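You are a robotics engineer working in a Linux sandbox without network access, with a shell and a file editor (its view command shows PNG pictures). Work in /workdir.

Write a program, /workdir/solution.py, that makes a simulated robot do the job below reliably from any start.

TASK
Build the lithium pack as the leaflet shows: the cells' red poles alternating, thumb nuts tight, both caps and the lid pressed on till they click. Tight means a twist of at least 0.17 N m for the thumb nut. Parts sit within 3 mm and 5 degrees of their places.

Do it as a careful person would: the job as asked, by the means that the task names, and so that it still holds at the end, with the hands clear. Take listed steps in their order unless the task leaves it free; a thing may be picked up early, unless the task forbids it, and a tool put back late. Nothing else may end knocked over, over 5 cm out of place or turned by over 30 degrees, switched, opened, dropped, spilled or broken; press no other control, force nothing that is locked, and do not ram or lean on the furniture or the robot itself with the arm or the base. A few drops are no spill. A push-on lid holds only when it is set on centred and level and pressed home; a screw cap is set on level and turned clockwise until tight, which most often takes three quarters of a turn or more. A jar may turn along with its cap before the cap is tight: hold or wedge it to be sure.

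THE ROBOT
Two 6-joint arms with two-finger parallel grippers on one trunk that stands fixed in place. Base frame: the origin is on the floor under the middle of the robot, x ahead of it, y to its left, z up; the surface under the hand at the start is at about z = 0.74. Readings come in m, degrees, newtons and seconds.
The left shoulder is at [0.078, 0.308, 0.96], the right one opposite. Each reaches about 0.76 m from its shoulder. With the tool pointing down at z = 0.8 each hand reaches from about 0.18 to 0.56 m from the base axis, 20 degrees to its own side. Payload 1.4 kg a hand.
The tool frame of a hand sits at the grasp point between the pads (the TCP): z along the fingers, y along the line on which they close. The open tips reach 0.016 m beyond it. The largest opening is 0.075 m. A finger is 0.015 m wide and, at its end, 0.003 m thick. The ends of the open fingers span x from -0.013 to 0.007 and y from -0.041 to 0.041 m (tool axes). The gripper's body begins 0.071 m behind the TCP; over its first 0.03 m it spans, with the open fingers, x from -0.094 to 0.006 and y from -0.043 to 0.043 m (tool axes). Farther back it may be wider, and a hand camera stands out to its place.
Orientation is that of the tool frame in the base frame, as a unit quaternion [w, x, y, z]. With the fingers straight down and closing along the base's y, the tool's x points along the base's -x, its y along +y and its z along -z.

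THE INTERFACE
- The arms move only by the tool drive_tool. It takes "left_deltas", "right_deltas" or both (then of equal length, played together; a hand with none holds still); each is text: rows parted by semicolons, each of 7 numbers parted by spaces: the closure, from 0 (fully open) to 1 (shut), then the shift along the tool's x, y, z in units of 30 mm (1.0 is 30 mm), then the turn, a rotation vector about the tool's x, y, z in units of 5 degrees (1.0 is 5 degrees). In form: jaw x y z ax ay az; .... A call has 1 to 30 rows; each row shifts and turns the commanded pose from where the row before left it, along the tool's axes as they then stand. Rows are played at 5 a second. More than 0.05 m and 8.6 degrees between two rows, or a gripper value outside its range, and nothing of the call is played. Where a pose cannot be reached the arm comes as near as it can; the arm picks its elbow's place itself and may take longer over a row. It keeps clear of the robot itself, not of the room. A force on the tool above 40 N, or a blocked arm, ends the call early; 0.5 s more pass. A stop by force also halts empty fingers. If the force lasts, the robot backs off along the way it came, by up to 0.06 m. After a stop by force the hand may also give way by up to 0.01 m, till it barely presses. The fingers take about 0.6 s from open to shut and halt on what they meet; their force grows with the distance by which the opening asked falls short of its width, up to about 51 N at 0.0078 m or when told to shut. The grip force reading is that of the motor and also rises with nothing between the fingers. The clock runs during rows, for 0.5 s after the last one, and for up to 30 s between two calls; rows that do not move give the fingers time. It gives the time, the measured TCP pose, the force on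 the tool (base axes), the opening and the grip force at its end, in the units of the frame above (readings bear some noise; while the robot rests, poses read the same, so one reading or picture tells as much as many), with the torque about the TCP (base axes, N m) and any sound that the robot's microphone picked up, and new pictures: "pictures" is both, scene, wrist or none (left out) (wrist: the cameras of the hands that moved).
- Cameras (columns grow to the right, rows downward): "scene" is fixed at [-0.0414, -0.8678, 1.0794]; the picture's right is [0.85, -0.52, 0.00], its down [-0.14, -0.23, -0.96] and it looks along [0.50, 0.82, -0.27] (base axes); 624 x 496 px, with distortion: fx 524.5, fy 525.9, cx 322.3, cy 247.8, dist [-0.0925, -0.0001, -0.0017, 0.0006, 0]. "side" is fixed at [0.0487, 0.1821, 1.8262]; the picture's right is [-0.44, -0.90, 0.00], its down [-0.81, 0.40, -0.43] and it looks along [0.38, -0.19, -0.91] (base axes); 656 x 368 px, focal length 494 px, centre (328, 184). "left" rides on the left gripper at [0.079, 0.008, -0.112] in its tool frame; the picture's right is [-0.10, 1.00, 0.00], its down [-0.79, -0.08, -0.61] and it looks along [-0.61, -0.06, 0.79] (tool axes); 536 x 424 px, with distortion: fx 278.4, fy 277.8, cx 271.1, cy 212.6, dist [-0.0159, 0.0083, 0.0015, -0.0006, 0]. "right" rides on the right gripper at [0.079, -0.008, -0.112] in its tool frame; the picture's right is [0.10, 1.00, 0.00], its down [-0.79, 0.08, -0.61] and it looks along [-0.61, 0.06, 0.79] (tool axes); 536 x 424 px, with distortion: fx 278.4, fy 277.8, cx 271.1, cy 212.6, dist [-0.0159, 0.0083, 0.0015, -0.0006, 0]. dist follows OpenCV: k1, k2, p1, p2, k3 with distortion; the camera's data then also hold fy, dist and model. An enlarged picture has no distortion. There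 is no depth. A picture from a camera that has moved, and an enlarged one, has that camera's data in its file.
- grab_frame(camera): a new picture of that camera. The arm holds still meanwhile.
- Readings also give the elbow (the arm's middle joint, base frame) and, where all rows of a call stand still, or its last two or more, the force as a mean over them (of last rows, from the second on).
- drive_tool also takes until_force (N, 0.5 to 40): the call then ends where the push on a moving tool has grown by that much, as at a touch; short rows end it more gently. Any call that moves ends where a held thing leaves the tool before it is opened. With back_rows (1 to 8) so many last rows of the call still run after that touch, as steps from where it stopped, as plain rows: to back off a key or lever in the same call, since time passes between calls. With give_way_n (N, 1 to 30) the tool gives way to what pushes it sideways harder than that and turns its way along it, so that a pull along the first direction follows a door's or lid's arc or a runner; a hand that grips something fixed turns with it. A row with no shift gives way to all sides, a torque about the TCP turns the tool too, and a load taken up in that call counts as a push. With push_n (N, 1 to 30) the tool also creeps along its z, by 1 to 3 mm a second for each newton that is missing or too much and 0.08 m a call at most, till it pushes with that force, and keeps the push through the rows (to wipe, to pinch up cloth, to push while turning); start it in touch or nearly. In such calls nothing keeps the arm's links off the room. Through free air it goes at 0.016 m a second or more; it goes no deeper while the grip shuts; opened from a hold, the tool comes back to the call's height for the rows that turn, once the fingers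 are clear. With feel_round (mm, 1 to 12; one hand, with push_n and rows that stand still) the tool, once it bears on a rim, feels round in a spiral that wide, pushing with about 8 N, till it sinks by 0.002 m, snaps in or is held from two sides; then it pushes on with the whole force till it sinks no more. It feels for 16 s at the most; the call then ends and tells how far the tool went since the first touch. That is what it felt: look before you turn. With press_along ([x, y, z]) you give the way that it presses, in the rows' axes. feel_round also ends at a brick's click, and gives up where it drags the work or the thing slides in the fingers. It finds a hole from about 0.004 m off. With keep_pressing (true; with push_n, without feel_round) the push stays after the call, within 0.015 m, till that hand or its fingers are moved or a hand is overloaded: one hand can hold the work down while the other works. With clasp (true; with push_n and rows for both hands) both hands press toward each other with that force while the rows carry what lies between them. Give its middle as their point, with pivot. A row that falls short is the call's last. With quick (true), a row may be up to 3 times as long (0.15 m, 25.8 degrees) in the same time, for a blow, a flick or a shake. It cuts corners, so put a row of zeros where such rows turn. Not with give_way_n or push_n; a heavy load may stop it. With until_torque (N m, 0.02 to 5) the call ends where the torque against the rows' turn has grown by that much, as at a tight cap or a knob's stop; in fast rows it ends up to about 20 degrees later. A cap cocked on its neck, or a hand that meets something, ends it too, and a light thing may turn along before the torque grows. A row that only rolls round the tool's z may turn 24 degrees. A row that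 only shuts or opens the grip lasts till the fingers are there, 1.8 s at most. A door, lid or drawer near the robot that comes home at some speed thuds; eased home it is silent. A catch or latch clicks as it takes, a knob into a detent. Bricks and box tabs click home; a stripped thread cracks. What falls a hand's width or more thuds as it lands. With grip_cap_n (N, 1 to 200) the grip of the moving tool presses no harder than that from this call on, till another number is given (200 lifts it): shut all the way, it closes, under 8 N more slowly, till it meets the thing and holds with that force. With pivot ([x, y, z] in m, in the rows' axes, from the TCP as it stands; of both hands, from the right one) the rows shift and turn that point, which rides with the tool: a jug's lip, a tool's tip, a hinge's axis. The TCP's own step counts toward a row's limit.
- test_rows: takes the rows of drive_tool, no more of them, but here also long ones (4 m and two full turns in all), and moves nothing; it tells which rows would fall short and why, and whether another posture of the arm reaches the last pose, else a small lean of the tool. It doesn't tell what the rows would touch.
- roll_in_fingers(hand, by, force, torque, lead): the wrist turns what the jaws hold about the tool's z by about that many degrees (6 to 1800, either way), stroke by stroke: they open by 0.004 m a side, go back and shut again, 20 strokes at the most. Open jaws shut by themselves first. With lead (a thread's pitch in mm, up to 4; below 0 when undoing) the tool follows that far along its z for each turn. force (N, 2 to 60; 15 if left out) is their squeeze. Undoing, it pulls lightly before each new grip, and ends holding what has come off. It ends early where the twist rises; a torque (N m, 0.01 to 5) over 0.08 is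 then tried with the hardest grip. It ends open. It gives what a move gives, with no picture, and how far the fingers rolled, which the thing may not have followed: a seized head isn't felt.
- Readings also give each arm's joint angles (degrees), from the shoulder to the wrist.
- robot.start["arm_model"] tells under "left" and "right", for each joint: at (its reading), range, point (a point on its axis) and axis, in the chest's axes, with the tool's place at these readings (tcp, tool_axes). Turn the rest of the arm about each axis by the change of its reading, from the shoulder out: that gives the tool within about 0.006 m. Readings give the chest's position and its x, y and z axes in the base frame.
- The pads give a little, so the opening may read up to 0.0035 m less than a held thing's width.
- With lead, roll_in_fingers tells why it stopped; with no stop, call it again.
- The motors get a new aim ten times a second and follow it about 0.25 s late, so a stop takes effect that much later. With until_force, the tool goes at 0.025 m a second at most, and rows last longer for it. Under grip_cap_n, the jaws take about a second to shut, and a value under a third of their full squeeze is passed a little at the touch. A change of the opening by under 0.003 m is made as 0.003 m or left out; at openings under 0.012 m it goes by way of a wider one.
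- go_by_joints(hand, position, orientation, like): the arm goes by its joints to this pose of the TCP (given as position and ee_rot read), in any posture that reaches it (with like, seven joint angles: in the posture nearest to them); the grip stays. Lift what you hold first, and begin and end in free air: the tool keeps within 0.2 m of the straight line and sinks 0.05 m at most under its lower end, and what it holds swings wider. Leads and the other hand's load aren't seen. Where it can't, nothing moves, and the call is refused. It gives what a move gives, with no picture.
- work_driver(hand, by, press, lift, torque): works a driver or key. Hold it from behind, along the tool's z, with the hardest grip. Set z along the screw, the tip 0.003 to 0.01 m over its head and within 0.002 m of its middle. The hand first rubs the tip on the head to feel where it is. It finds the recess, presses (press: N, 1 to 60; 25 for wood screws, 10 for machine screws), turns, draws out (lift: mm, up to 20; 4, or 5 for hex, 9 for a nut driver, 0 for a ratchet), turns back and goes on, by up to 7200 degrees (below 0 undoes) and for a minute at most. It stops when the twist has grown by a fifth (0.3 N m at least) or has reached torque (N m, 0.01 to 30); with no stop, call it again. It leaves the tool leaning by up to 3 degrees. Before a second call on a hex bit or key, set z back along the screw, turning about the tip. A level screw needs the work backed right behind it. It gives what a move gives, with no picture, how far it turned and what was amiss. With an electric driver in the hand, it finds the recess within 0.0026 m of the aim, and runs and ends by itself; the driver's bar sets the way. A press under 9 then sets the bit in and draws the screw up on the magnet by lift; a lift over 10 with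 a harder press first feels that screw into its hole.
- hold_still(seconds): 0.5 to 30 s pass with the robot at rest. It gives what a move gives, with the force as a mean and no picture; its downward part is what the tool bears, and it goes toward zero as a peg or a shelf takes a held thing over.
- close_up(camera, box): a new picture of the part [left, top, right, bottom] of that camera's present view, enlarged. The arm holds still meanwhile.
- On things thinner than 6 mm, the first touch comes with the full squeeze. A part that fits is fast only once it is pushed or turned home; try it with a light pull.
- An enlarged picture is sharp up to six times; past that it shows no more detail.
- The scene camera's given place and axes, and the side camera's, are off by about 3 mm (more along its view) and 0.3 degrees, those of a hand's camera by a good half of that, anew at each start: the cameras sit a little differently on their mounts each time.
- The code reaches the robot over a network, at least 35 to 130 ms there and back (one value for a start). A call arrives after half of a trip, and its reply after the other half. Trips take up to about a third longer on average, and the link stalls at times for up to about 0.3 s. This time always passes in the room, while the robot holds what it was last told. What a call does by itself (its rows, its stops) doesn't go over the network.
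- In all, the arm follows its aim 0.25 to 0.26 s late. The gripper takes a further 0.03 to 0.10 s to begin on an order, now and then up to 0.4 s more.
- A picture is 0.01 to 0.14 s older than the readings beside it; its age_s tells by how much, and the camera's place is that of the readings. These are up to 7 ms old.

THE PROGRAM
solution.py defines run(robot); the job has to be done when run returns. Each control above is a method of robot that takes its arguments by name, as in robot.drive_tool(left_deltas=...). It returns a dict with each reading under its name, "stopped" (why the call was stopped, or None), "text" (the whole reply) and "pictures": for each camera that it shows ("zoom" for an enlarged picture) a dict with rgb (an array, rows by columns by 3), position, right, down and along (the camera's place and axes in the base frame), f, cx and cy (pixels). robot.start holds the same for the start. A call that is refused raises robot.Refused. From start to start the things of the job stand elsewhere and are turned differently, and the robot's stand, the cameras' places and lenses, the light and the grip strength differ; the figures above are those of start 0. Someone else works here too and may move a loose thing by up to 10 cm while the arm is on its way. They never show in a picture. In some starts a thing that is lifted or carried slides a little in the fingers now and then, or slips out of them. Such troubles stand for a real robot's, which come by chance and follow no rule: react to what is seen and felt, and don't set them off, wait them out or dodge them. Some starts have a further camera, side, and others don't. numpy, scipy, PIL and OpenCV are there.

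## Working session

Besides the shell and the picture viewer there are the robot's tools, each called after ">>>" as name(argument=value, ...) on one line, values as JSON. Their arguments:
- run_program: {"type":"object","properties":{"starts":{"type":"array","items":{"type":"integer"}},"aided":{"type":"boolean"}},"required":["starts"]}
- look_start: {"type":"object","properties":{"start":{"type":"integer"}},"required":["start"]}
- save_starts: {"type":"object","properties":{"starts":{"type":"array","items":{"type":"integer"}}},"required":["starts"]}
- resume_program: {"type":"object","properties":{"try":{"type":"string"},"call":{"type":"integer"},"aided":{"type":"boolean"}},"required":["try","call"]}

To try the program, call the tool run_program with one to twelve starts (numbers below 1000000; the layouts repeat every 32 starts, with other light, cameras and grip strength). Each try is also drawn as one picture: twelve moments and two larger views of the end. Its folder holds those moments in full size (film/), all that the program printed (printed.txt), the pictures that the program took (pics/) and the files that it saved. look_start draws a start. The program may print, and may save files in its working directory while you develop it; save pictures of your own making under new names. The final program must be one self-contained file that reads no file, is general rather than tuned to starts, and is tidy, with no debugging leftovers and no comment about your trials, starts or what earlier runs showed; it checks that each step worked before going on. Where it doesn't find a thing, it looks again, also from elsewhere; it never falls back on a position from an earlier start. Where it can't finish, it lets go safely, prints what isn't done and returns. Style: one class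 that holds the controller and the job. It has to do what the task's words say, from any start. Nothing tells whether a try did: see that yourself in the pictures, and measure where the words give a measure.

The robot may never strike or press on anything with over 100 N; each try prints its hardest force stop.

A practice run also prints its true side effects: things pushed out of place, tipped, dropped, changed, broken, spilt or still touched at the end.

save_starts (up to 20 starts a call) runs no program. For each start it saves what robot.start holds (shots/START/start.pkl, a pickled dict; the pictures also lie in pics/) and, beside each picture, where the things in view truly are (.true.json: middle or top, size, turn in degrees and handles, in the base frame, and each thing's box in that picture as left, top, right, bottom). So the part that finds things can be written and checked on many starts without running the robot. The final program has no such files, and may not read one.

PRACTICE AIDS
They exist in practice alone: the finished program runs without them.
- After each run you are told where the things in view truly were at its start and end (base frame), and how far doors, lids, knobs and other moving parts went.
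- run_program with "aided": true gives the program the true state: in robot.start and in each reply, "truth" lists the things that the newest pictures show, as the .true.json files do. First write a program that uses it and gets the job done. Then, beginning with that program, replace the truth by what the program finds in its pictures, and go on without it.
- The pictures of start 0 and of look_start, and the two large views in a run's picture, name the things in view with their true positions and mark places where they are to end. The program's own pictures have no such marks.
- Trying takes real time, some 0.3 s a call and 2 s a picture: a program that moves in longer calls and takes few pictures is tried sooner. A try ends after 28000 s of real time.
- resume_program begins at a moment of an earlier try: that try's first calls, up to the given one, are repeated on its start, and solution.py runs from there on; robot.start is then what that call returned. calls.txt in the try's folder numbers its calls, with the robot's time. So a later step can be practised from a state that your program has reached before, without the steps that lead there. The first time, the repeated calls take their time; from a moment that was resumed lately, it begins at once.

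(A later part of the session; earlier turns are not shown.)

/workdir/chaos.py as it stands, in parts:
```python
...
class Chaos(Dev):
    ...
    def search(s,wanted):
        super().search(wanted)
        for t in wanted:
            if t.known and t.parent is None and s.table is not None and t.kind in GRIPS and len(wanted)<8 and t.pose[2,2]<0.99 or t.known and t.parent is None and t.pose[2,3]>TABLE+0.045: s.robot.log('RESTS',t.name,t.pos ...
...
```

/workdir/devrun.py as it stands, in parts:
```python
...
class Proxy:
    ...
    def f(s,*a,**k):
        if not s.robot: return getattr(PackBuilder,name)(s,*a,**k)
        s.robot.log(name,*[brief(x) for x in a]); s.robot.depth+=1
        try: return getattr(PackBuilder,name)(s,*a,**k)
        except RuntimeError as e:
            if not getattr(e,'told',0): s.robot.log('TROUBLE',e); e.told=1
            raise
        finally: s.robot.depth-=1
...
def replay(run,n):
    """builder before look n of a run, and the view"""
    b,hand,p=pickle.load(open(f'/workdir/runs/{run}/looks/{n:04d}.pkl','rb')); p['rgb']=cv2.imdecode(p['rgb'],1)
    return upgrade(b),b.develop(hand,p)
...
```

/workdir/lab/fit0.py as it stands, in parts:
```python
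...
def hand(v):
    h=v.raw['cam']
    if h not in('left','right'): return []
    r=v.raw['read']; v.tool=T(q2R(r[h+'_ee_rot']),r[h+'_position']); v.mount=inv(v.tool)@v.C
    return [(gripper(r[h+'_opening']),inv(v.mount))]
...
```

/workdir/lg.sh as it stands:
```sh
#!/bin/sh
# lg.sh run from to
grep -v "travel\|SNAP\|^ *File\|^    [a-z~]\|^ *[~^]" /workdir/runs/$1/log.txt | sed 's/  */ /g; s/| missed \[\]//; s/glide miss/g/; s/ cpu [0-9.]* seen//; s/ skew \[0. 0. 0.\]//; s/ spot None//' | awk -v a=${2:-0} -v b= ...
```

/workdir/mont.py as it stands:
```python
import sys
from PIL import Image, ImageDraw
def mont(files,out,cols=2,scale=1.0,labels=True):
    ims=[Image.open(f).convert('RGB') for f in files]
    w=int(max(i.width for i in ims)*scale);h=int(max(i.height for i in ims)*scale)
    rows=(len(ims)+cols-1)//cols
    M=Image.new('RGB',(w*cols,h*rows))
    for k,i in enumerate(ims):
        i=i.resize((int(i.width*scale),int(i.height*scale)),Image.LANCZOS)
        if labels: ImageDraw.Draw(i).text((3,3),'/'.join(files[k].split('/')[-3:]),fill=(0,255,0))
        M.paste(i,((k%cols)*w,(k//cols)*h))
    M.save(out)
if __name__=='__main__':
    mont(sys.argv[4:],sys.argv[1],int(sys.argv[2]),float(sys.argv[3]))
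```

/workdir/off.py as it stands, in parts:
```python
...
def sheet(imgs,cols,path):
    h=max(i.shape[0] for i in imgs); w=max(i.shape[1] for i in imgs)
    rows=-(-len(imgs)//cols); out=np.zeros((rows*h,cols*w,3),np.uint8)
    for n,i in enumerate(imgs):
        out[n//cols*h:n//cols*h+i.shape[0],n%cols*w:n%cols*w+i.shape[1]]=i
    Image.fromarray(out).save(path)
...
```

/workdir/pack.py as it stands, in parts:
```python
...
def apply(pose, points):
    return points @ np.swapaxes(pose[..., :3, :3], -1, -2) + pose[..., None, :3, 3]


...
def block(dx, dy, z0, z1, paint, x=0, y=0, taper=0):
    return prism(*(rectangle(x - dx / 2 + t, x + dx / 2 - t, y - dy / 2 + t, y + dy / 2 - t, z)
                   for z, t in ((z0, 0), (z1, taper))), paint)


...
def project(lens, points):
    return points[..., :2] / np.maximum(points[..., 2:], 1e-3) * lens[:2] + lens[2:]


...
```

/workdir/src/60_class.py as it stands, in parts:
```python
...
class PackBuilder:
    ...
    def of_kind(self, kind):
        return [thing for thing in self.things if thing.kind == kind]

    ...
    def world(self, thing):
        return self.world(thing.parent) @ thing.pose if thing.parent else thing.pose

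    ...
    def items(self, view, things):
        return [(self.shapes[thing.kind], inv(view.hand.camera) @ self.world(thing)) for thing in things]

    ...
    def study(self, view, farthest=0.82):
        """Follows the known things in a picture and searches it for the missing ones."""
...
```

View /workdir/tmp/a.png

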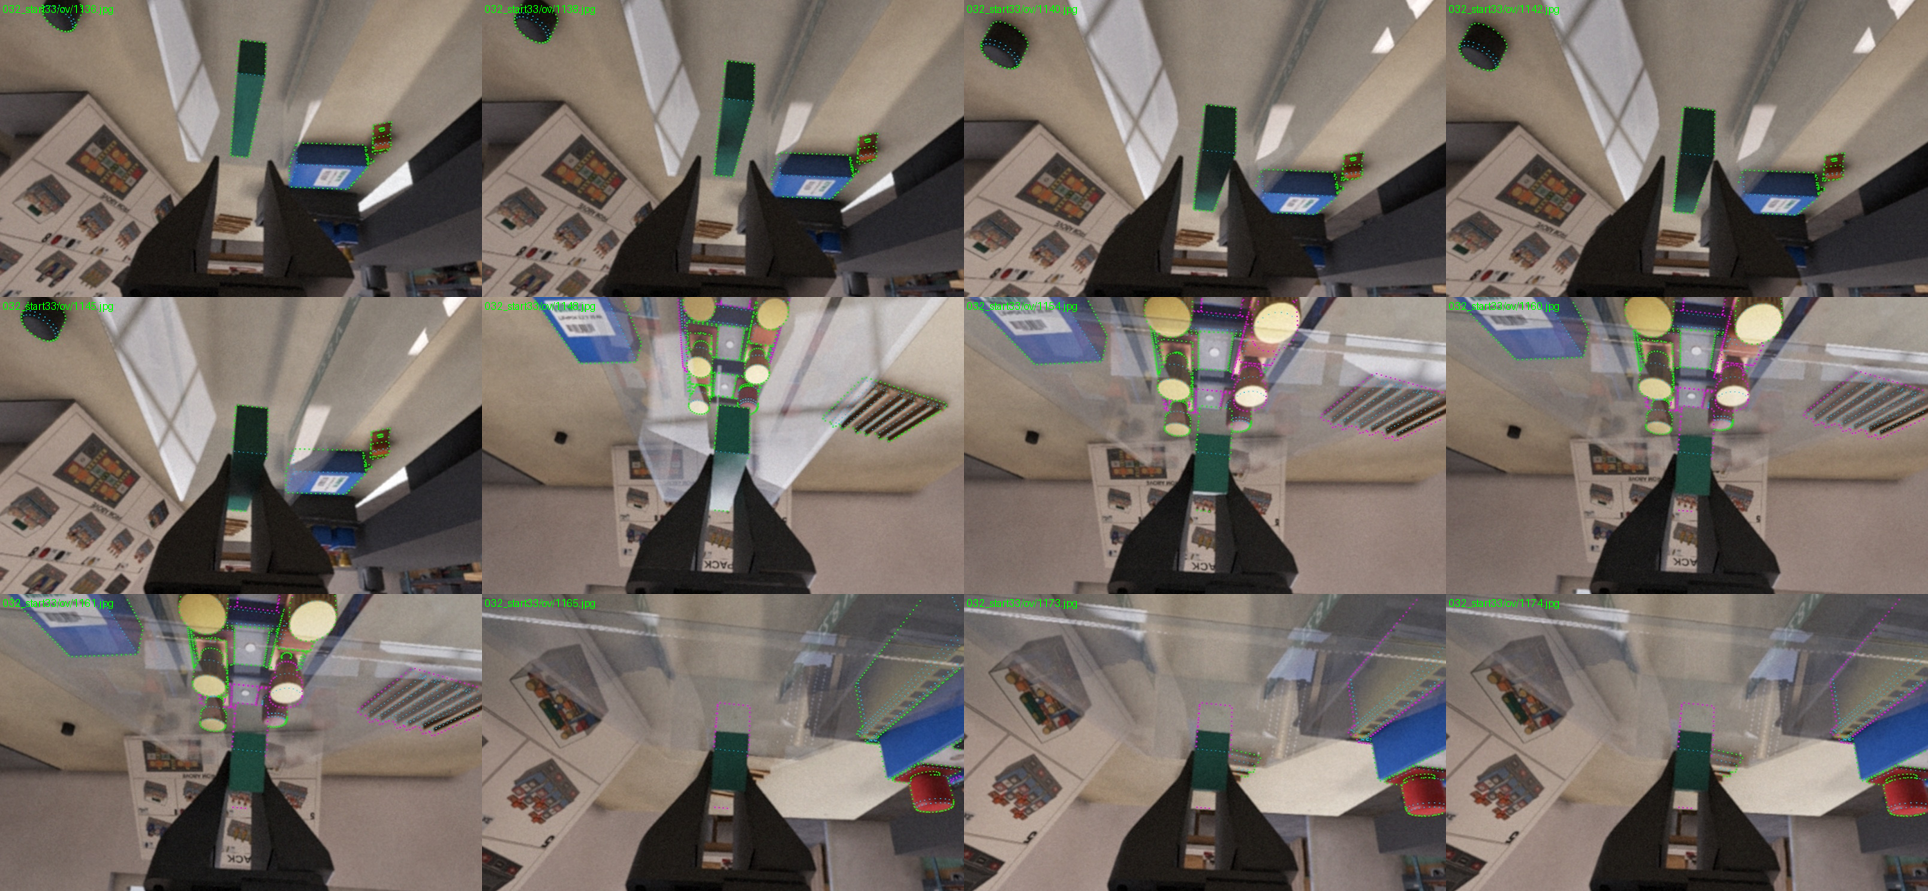

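```bash
cd /workdir; ./lg.sh 032_start34 788 842 400 | sed 's/| missed \[[^]]*\]//; s/\(look [a-z]*\) .*\(lid6\).*\(case0\)* in hand/\1 \2 in hand/' | cut -c1-150 | grep -v "jaws\|anchor\|recover\|empty" | head -60; grep LANDED runs/032_start34/log.txt | grep lid | awk '{$1=$1};1' | cut -c1-70 | tail -22 | head -12; python3 mont.py tmp/a.png 4 0.6 $(ls runs/032_start34/ov/*.jpg | awk -F'[/.]' '$4>=795 && $4<=842' | head -12)
```

```text
 788 1061.2 look right lid6  
 788 1061.2 fill lid at (0, 0)
 788 1061.2 take [right lid 6 tilt 20 g2 cost 3.3]
 791 1067.2 look right nut14 cell5  
 792 1067.2 forget lid 6
 792 1067.2 look right nut14 cell5 cell3 rack1 lid6  
 792 1067.2 TROUBLE things have moved round the lid
 792 1067.2 search 
 792 1067.2 fill lid at (0, 0)
 792 1067.2 take [right lid 6 tilt 30 g3 cost 6.4]
 795 1071.5 look right bar12 lid6 cell5 cell3 rack1 case0  
 795 1071.5 line_up right lid 6 0.0015
 796 1072.8 g [ 3.3 -0.1 4.2] [ 0.3 -0.3 -0.1] F [11.6 -1.2 0.2] z 137.7
 797 1073.5 g [-0.6 0. -2.2] [-0.3 0.1 0.4] F [ 0.6 0.5 -0.6] z 131.2
 798 1073.5 look right nut16 bar12 lid6 cell5 cell3 rack1 case0  
 799 1075.2 g [-1.9 -0.8 0.1] [-0.3 -0. 0.5] F [11.2 -2.3 0. ] z 106.6
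 799 1075.2 line_up right lid 6 0.0012
 800 1075.9 g [-0.1 -1.3 1.5] [ 0.1 -0. 0.3] F [-2.1 -0.2 -0.4] z 108.0
 801 1076.7 g [ 0.4 -1.3 2.1] [ 0.1 -0.1 0. ] F [-2.5 0.4 -0.2] z 108.5
 802 1077.5 g [ 1.2 -0.2 0.4] [ 0.1 -0.2 -0.2] F [-3.9 0. 0.4] z 106.8
 803 1077.5 look right lid6 cell5 cell3 rack1 case0  
 804 1078.7 lift right 0.033
 805 1080.2 g [-0.7 -0. -3.2] [-0.3 0.1 -0.1] F [-3.3 -0.1 -2.7] z 30.2
 806 1080.2 look right lid6 in hand [ 1.3 0.1 -1.9 -0.5 -0.3 0.1]
 806 1080.2 insert [right lid 6 tilt 30 g3 cost 6.4] lid at (0, 0)
 808 1086.6 look right lid6 in hand [ 1.4 0.2 -1.9 -0.8 -0.3 0. ]
 808 1086.6 line_up right lid 6 0.0006 
 809 1089.8 g [ 0.7 -2. 4.7] [ 0.3 0.1 -0.2] F [-2.8 -1.7 -0.3] z 79.2
 810 1090.5 g [ 0.7 -2.9 3.3] [0.6 0.4 0.1] F [0.3 0. 1. ] z 77.8
 811 1091.3 g [ 0.4 -3.2 2.6] [0.5 0.5 0.2] F [-3. -3.4 0.9] z 77.1
 812 1092.1 g [ 0.3 -2.8 1.5] [0.4 0.5 0. ] F [-1.5 -2.4 2.5] z 76.0
 813 1092.9 g [ 0.3 -1.9 0.5] [-0.1 0.2 0. ] F [3.7 2.8 3.9] z 75.0
 814 1092.9 look right lid6 in hand [ 1.3 0.2 -1.7 -0.9 -0.2 -0. ]
 815 1094.2 g [ 0.2 -1.3 -0.2] [-0.2 0.3 -0.1] F [-1.4 -2.5 2. ] z 74.3
 816 1094.9 g [ 0.2 -1.2 -0. ] [-0.2 0.3 -0.1] F [-0.6 -0.4 2.5] z 74.5
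 817 1095.7 g [ 0.1 -0. -0.2] [ 0.1 -0. -0.1] F [4.2 4. 5. ] z 74.3
 818 1095.7 look right lid6 in hand [ 1.2 0.3 -1.5 -0.9 -0. -0.1]
 819 1098.0 g [-1. 5.7 16.1] [ 0.1 -1.5 -0.2] F [ 1.7 -2.8 12.8] z 69.6
 819 1098.0 LANDED lid [-5.7 -0.8 12.1] tilt 1.5 RIM
 820 1098.0 look right lid6 in hand [ 0.9 0.3 -1.5 -1. 0.2 -0. ]
 820 1098.0 line_up right lid 6 0.0006 
 821 1099.7 g [-0.3 5.7 -3.9] [-0.2 -1.2 0.1] F [-4.6 -5.3 2.4] z 70.6
 822 1100.5 g [ 1.3 6.8 -3.5] [-0.5 -0.8 -0.1] F [-1.9 -3.6 1.6] z 71.0
 823 1101.2 g [ 0.8 6.2 -2.8] [-0.5 -0.8 -0.1] F [2.6 1.8 2.4] z 71.7
 824 1102.0 g [ 1.3 6.1 -2.3] [-0.3 -0.8 -0.2] F [5.6 4. 2.8] z 72.2
 825 1102.8 g [ 1.3 4.7 -2.2] [ 0.1 -0.8 -0.1] F [1.5 1.9 0.4] z 72.3
 826 1102.8 look right lid6 in hand [ 0.6 0.3 -1.5 -1. 0.4 -0. ]
 827 1104.1 g [ 0.3 3. -1.7] [-0.1 -0.3 -0.5] F [-2.6 -2.9 -3.1] z 72.8
 828 1104.9 g [ 0.9 2.7 -1.1] [ 0.2 -0.2 -0.4] F [-2.9 -2.1 -3.5] z 73.4
 829 1105.7 g [ 0.6 2.3 -0.9] [ 0.1 -0.1 -0.3] F [-3.5 -1.3 -2.7] z 73.6
 830 1106.5 g [ 0.5 2.3 -0.6] [ 0.1 -0.1 -0.3] F [ 1.4 0.7 -2.4] z 73.9
 831 1107.2 g [ 0.5 1.9 -0.6] [ 0. -0.1 -0.4] F [ 1.6 4.1 -1.3] z 73.9
 832 1107.2 look right lid6 in hand [ 0.5 0.3 -1.5 -1. 0.5 0. ]
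 833 1108.5 g [ 0.2 3. -0.5] [-0.1 -0.2 -0.4] F [ 0.5 4.6 -1.9] z 74.0
 834 1109.2 g [ 0.3 2.8 -0.5] [-0. -0.2 -0.4] F [ 0.5 3.4 -2.3] z 74.0
 835 1110.0 g [ 0.2 1.9 -1.3] [ 0.2 -0.4 -0.3] F [ 1.8 3.4 -1.2] z 73.2
 836 1110.8 g [ 0.2 1.4 -1.3] [ 0. -0.2 -0.2] F [-2.7 -0.2 -4.8] z 73.2
 837 1111.6 g [ 0.4 1.8 -0.7] [-0.1 -0.5 0.1] F [ 0. 0.6 -4.3] z 73.8
 838 1111.6 look right lid6 in hand [ 0.3 0.3 -1.4 -1.1 0.6 0. ]
 839 1114.0 g [ 0.7 2.6 14.8] [-0.3 -1.4 0.6] F [2.5 1.9 4.4] z 68.3
819 1098.0 LANDED lid [-5.7 -0.8 12.1] tilt 1.5 RIM
839 1114.0 LANDED lid [-2.5 0.8 10.8] tilt 1.5 RIM
859 1130.0 LANDED lid [-1.8 -2.5 10.6] tilt 1.5 RIM
881 1147.3 LANDED lid [-0.5 0.9 10.7] tilt 1.2 RIM
892 1156.2 LANDED lid [-3.6 -1.9 9.8] tilt 1.1 RIM
906 1167.8 LANDED lid [-0.9 -4.1 9. ] tilt 1.3 RIM
928 1184.8 LANDED lid [-6.8 2. 8.5] tilt 1.4 RIM
951 1202.7 LANDED lid [-7.4 2.1 9. ] tilt 1.3 RIM
977 1223.0 LANDED lid [1. 0.4 7.8] tilt 0.6 RIM
997 1238.7 LANDED lid [-6.7 3. 8.7] tilt 1.0 RIM
1041 1288.8 LANDED lid [-3.1 2.5 10.8] tilt 1.0 RIM
1059 1304.7 LANDED lid [-1.3 1.4 10.5] tilt 0.5 RIM
```

View /workdir/tmp/a.png

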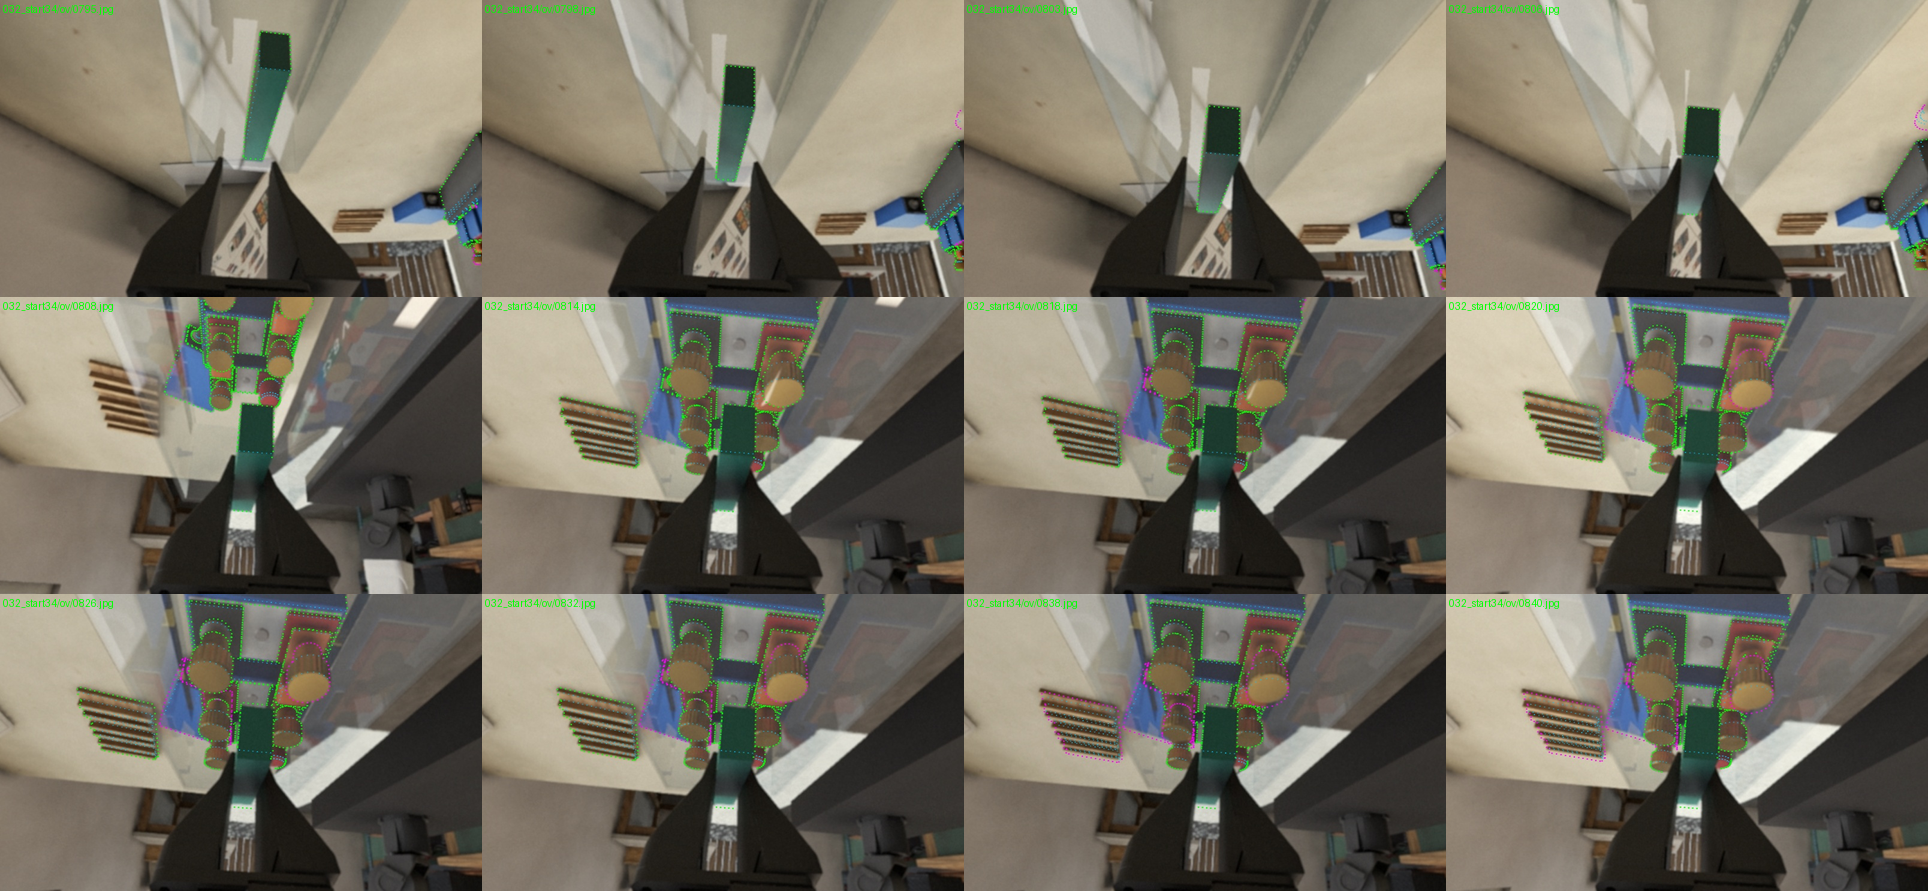

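```bash
cd /workdir; for r in runs/024_* runs/028_* runs/032_start3[258]; do echo "$r: $(awk '/fill lid/{f=1} f' $r/log.txt | grep -E "LANDED lid|insert \[|TROUBLE|snap|INSPECT" | sed -E 's/^ *[0-9]+ +[0-9.]+ +//; s/  +/ /g; s/insert \[([a-z]+) lid 6 tilt ([0-9-]+).*/<\1 t\2>/; s/LANDED lid//; s/! drive_tool.*snap.*/SNAP/; s/INSPECT lid at \(0, 0\)/I/' | head -12 | tr '\n' ';')"; done; grep -n "lid" src_v2/30_shapes.py | head -3
```

```text
runs/024_start0: <right t10>; [-0.4 -0.5 1.2] tilt 0.1 in;SNAP;I [ 0.3 -0.1 0.1] True True;
runs/024_start1: 
runs/024_start2: 
runs/024_start3: 
runs/024_start4: 
runs/024_start5: <right t10>; [ 1.1 -0.7 0.8] tilt 0.3 in;SNAP;I [ 0.4 -0.6 0.3] True True;
runs/024_start6: 
runs/024_start7: <right t10>; [ 0.9 -0. 1.8] tilt 0.3 in;SNAP;I [0.1 0.5 0.2] True True;
runs/028_start10: TROUBLE the lid is not where it should be;TROUBLE the lid is not where it should be;TROUBLE the lid is not where it should be;TROUBLE the lid is not where it should be;TROUBLE the lid is not where it should be;TROUBLE the lid is not where it should be;TROUBLE the lid is not where it should be;TROUBLE the lid is not where it should be;<right t30>; [ 0. -0.5 1.6] tilt 0.4 in;SNAP;I [ 1.1 -0.4 0.1] True True;
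runs/028_start11: 
runs/028_start12: 
runs/028_start13: TROUBLE the lid is not where it should be;TROUBLE the lid is not where it should be;TROUBLE the lid is not where it should be;TROUBLE the lid is not where it should be;<right t10>; [-0.2 -0.5 1.7] tilt 0.2 in;SNAP;I [ 0.2 -0. 0.2] True True;
runs/028_start14: TROUBLE the lid is not where it should be;TROUBLE the lid is not where it should be;TROUBLE the lid is not where it should be;TROUBLE the lid is not where it should be;TROUBLE the lid is not where it should be;TROUBLE the lid is not where it should be;<right t20>; [0.1 0.2 1.2] tilt 0.4 in;SNAP;I [ 0.1 -0. 0.2] True True;
runs/028_start15: <right t10>; [-0.2 -0. 1.2] tilt 0.0 in;SNAP;I [ 0.8 -0.2 0.2] True True;
runs/028_start8: <right t20>; [-1.1 0.1 1.4] tilt 0.4 in;SNAP;I [0.4 0.1 0.2] True True;
runs/028_start9: TROUBLE the lid is not where it should be;TROUBLE the lid is not where it should be;TROUBLE the lid is not where it should be;TROUBLE the lid is not where it should be;TROUBLE the lid is not where it should be;TROUBLE the lid is not where it should be;TROUBLE the lid is not where it should be;TROUBLE the lid is not where it should be;TROUBLE the lid is not where it should be;TROUBLE the lid is not where it should be;TROUBLE the lid is not where it should be;TROUBLE the lid is not where it should be;
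runs/032_start32: <right t20>;TROUBLE stopped in row 7 (right hand): the arm was blocked (forearm on something outside); the commanded pose is now the measured one;<right t30>; [-6.5 0.5 7. ] tilt 1.3 in;I [11.5 2.7 0.4] False False;<right t10>; [-4.8 0.8 8.9] tilt 1.5 RIM; [-3.8 -0.5 1.1] tilt 1.0 in;SNAP;I [ 2.1 -0.9 0.7] True True;
runs/032_start35: <right t30>; [-2.8 1.8 10.9] tilt 0.7 RIM; [-4. 2.7 10.8] tilt 0.9 RIM; [ 0. -1.2 2.3] tilt 0.2 in;SNAP;I [0.9 0.3 0.5] True True;
runs/032_start38: <left t30>; [-0.3 0.6 1.2] tilt 0.4 in;SNAP;I [0.3 0.1 0.1] True True;
4:    """A convex solid between two polygons: corners, face planes, and edges with their two faces."""
33:def assemble(solids):
34:    """Joins solids into one shape, so that all its corners and edges are handled at once."""
```

```bash
cd /workdir; grep -n '"lid": \[block' src_v2/*.py; cat > t48.py <<'E'
from off import *
import devrun
from devrun import replay, U
STRIPS=[block(79.4, 14.4, 87.3, 111, "green")]+[block(189.5,0.4,3.1,19.1,"green",0,y) for y in(-52.8,52.8)]
ims=[]
for spec in sys.argv[1:]:
    run,n=spec.split(':'); have=sorted(int(f[:-4]) for f in os.listdir(f'runs/{run}/looks')); n=min(have,key=lambda h:abs(h-int(n)))
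    b,v=replay(run,n); b.study(v); t=b.of_kind('lid')[0]
    pose=inv(v.hand.camera)@b.world(t); sc=1.5
    img=cv2.resize(v.raw,None,fx=sc,fy=sc,interpolation=cv2.INTER_CUBIC).copy()
    for s in STRIPS+[block(205,107,0,87,'green')]:
        for e in s.edges:
            P=apply(pose,np.linspace(*s.corners[e[:2]],30))
            for (x,y),z in zip((project(v.lens,P)+.5)*sc-.5,P[:,2]):
                if z>.02: cv2.circle(img,(int(x*16),int(y*16)),8,(255,0,255) if s in STRIPS[:0] or s.corners[:,2].max()>.08 else (255,255,0),-1,16,4)
    cv2.putText(img,f'{run} {n}',(5,20),0,.6,(0,255,0),2); ims.append(img[:480])
sheet(ims,2,'tmp/a.png')
E
sed -i 's/s in STRIPS\[:0\] or //' t48.py; python3 t48.py 032_start34:803 032_start34:808 032_start34:818 032_start34:838
```

```text
src_v2/30_shapes.py:102:    "lid": [block(79.4, 14.4, 87.3, 111, "green")] + [block(189.5, 0.3, 3.1, 19.1, "green", 0, y) for y in (-52.8, 52.8)],
```

View /workdir/tmp/a.png

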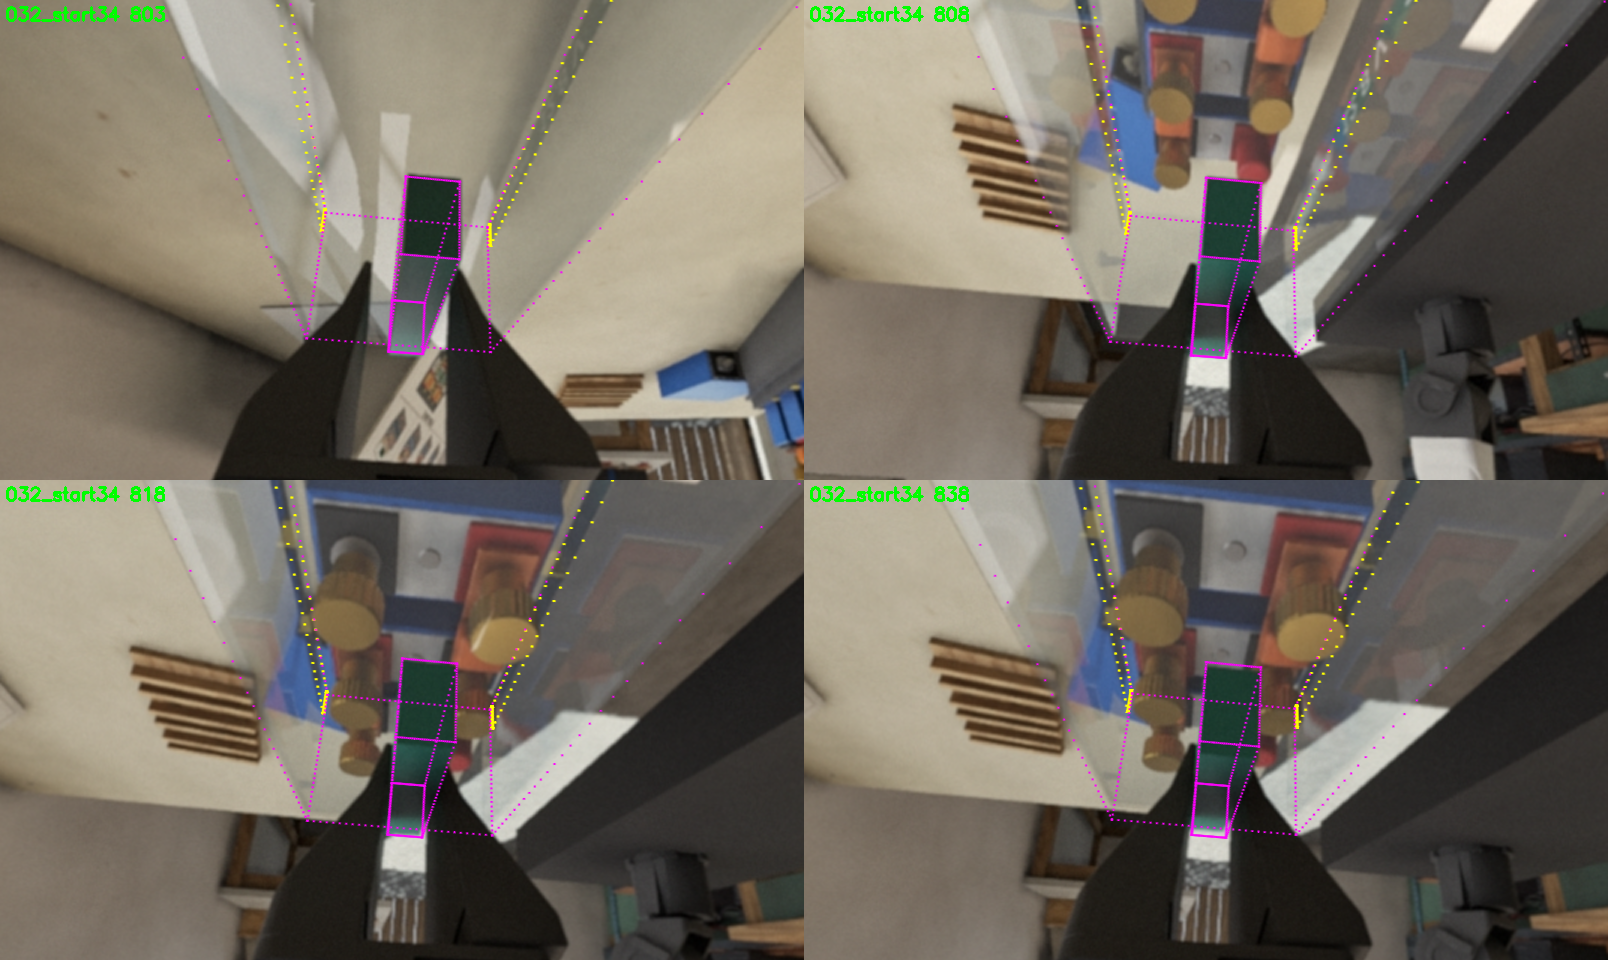

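```bash
cd /workdir; for r in runs/024_start[057] runs/028_start{8,10,13,14,15} runs/032_start3[2458]; do echo "$r"; awk '/insert \[.* lid/{f=1} /LANDED lid/{if(f) exit} f&&/look/&&/in hand/' $r/log.txt | sed -E 's/\| missed \[[^]]*\]//' | awk '{s=($0~/lid6/)?"L":"-"; c=($0~/case0/)?"C":"-"; sub(/.*in hand/,""); gsub(/  +/," "); printf "   %s%s%s", s, c, $0} END{print ""}' | cut -c1-230; done; grep -B12 -A3 "forearm" runs/032_start32/log.txt | cut -c1-170 | tail -12
```

```text
runs/024_start0
   LC [ 0.6 0. 0.1 -0.1 -0.3 0. ]   LC [ 0.5 0.1 0.1 -0.1 -0.3 0. ]
runs/024_start5
   LC [-0.3 -0. -1.6 0.1 -0.5 0. ]   LC [-0.3 -0. -1.7 0.1 -0.5 0. ]   LC [-0.3 0. -1.7 0.2 -0.6 -0. ]   LC [-0.3 0. -1.7 0.2 -0.6 -0. ]   LC [-0.3 0. -1.7 0.2 -0.7 -0. ]
runs/024_start7
   LC [-0.3 -0. 0.2 0. -0.1 0.2]   LC [-0.3 -0. 0.2 0. -0.1 0.2]   LC [-0.3 -0. 0.2 0. -0.2 0.2]   LC [-0.3 -0. 0.3 0. -0.2 0.2]
runs/028_start8
   LC [-0.1 0. -0.1 -0.1 -0.4 -0. ]   L- [-0.1 0.1 -0.3 -0.1 -0.5 -0. ]   LC [-0.2 0.1 -0.4 -0.1 -0.6 -0.1]
runs/028_start10
   L- [-0.9 -0. -0.3 0. 0.2 -0.1]   LC [-0.9 -0. -0.4 0. 0.2 -0.1]   LC [-0.9 -0. -0.5 0. 0.2 -0.1]
runs/028_start13
   LC [-0.2 0.1 -2. -0.1 -0.3 -0.1]   LC [-0.1 0.1 -2.1 -0.1 -0.3 -0.1]   LC [-0.1 0.1 -2.1 -0.1 -0.3 -0.1]
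runs/028_start14
   LC [-0.8 0. -0.2 -0.2 -0.2 -0.1]   LC [-0.8 0. -0.3 -0.2 -0.2 -0.1]   LC [-0.8 0. -0.3 -0.2 -0.2 -0.1]
runs/028_start15
   LC [ 0. 0. -0.9 0.2 -0.2 0.3]   LC [ 0. 0. -1. 0.2 -0.3 0.4]
runs/032_start32
   L- [ 2.2 0.1 -3.2 -0.1 -3.5 0.1]   L- [-0.2 -0. -0.2 -0. 0.2 -0. ]   LC [-0.3 -0. -0.1 0. 0.2 -0. ]   LC [-0.3 -0. -0.1 0. 0.2 -0. ]   LC [-0.3 -0. -0.1 -0. 0.2 0. ]
runs/032_start34
   LC [ 1.4 0.2 -1.9 -0.8 -0.3 0. ]   LC [ 1.3 0.2 -1.7 -0.9 -0.2 -0. ]   L- [ 1.2 0.3 -1.5 -0.9 -0. -0.1]
runs/032_start35
   LC [ 0.5 0.1 1.1 -0.8 0.2 -0.1]   LC [ 0.5 0.1 1. -0.9 0.1 -0.1]   L- [ 0.5 0.1 0.9 -0.9 0.1 -0.1]   L- [ 0.5 0.1 1. -0.8 0.1 -0.1]
runs/032_start38
   LC [-0.5 -0.2 -0.9 0.8 -0.2 -0.1]   LC [-0.4 -0.1 -1.1 0.8 -0.2 -0.2]
3269 3484.2  GIVEUP black cap at (75, -25) the black cap does not go in
3269 3484.2  SNAP lid at (0, 0)
3269 3484.2  fill lid at (0, 0)
3269 3484.2    SNAP insert
3269 3484.2    insert [right lid 6 tilt 20 g2 cost 3.7 skew [0. 0. 0.] spot None] lid at (0, 0)
3269 3484.2      travel right 
3270 3491.8        ! drive_tool {} None ['the right forearm leant on something, up to 6 N']
3271 3493.7        ! drive_tool {} stopped in row 7 (right hand): the arm was blocked (forearm on something outside) ['the right forearm leant on something, up to 34 N']
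3271 3493.7        TROUBLE stopped in row 7 (right hand): the arm was blocked (forearm on something outside); the commanded pose is now the measured one
3271 3493.7  recover
3271 3493.7    empty right
3272 3494.7      set_down [right black cap 20 tilt 20 g3 cost 8.3 skew [0. 0. 0.] spot [0.56, -0.214]]
```

```bash
cd /workdir; cat > t49.py <<'E'
import re,glob,numpy as np,collections
D=collections.defaultdict(list)
for f in glob.glob('runs/028_*/log.txt')+glob.glob('runs/032_*/log.txt'):
    kind=None; last=None
    for l in open(f):
        m=re.search(r' insert \[(left|right) (.*?) \d+ tilt',l)
        if m: kind=m[2]; last=None
        if 'in hand' in l and kind: last=np.array(l.split('in hand')[1].strip(' []\n').split(),float)
        if 'LANDED' in l and kind and last is not None: D[kind].append(np.r_[last,'RIM' in l]); kind=None
np.set_printoptions(precision=2,suppress=True)
for k,v in D.items():
    v=np.array(v); print(k,len(v),'median abs',np.median(abs(v[:,:6]),0),'p90',np.percentile(abs(v[:,:6]),90,0),'first-try rim',v[:,6].mean().round(2))
E
python3 t49.py; cat t41.py | head -40; cat ed.py
```

```text
spacer 46 median abs [0.7 0.1 0.7 0.2 0.2 0.1] p90 [1.55 0.25 1.65 0.5  0.5  0.15] first-try rim 0.04
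cell 56 median abs [0.45 0.1  0.65 0.1  0.1  0.1 ] p90 [1.15 0.2  2.15 0.2  0.7  0.2 ] first-try rim 0.02
bar 37 median abs [0.5 0.1 0.3 0.1 0.2 0.1] p90 [1.2  0.2  1.5  0.2  0.54 0.2 ] first-try rim 0.08
nut 78 median abs [0.5  0.1  0.65 0.15 0.5  0.  ] p90 [1.2  0.2  1.66 0.3  1.   0.  ] first-try rim 0.14
red cap 22 median abs [0.55 0.1  1.25 0.1  0.95 0.  ] p90 [1.07 0.2  2.59 0.3  1.97 0.  ] first-try rim 0.5
black cap 19 median abs [0.3 0.1 1.  0.1 0.9 0. ] p90 [1.   0.22 1.42 0.32 2.42 0.1 ] first-try rim 0.63
lid 11 median abs [0.3 0.1 1.  0.2 0.2 0.1] p90 [0.9 0.3 1.5 0.9 0.3 0.4] first-try rim 0.36
"""offline: righting chains from random fallen poses"""
from off import *
from multiprocessing import Pool
def one(k):
    b,_=pickle.load(open(f'tmp/made{k}.pkl','rb')); rng=np.random.default_rng(k); out=[]
    m=b.plan_case()
    if m:
        for t in m.blockers: t.known=False
        b.case.pose=m.spot[-1]
    for kind in ('spacer','bar','nut','red cap'):
        seat=[s for s in b.seats if s.kind==kind][1%STOCK[kind]]; g=GRIPS[kind]
        if kind=='bar':
            for s,t in zip(b.seats[:7],b.of_kind('spacer')+b.of_kind('cell')): s.part=t; t.parent=b.case; t.pose=s.pose; s.done=True; t.known=True
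            b.things[1].known=True
        parts=b.of_kind(kind); t=parts[0]; keep=[(p.known,p.pose,p.parent) for p in parts]
        for p in parts[1:]: p.known=False
        t.parent=None; t.known=True
        for r in (1,1,1,2)[:3+(kind in ROUND)]:
            while True:
                P=planar(*rng.uniform(*b.table),TABLE,rng.uniform(-3.2,3.2))@g.rests[r]
                if min(norm(P[:2,3]-h.base[:2]) for h in b.hands)<0.55 and all(apart(kind,P,o.kind,b.world(o))>0.015 for o in b.others(t)): break
            t.pose=P; s=f'{kind[:3]}{r}:'; t0=time.time()
            for n in range(6):
                m=b.plan(seat)
                if m is None: s+=f'FAIL({t.pose[0,3]:.2f},{t.pose[1,3]:.2f})'; break
                tk=b.world(m.thing)@m.take
                if m.spot is None: s+='S%.0f'%np.degrees(np.arcsin(-m.put[2,0])); break
                s+=('' if m.thing is t else m.thing.kind)+m.hand.name[0]+str(int(np.argmax(GRIPS[m.thing.kind].rests[:,2,2]==np.round(m.spot[2,2])) if abs(m.spot[2,2])>0.5 else 1+(kind=='spacer' and abs(m.spot[2,1])>0.5)))+'>'
                m.thing.pose=m.spot
            out.append(s)
        for p,(a,c,d) in zip(parts,keep): p.known,p.pose,p.parent=a,c,d
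    return f'{k}: '+' '.join(out)
if __name__=='__main__':
    with Pool(2) as pool:
        for r in pool.imap(one,[int(a) for a in sys.argv[1:]] or range(16)): print(r,flush=True)
"""tiny edit helper: sub(file, old, new); cut(file, first, last_exclusive, new)"""
def sub(f,old,new):
    p=f'/workdir/src/{f}.py'; s=open(p).read(); assert s.count(old)==1,(f,old,s.count(old)); open(p,'w').write(s.replace(old,new))
def cut(f,a,b,new):
    p=f'/workdir/src/{f}.py'; s=open(p).read(); assert s.count(a)==1,(f,a,s.count(a)); i=s.index(a); j=s.index(b,i+1) if b else len(s)
    open(p,'w').write(s[:i]+new+s[j:])
```

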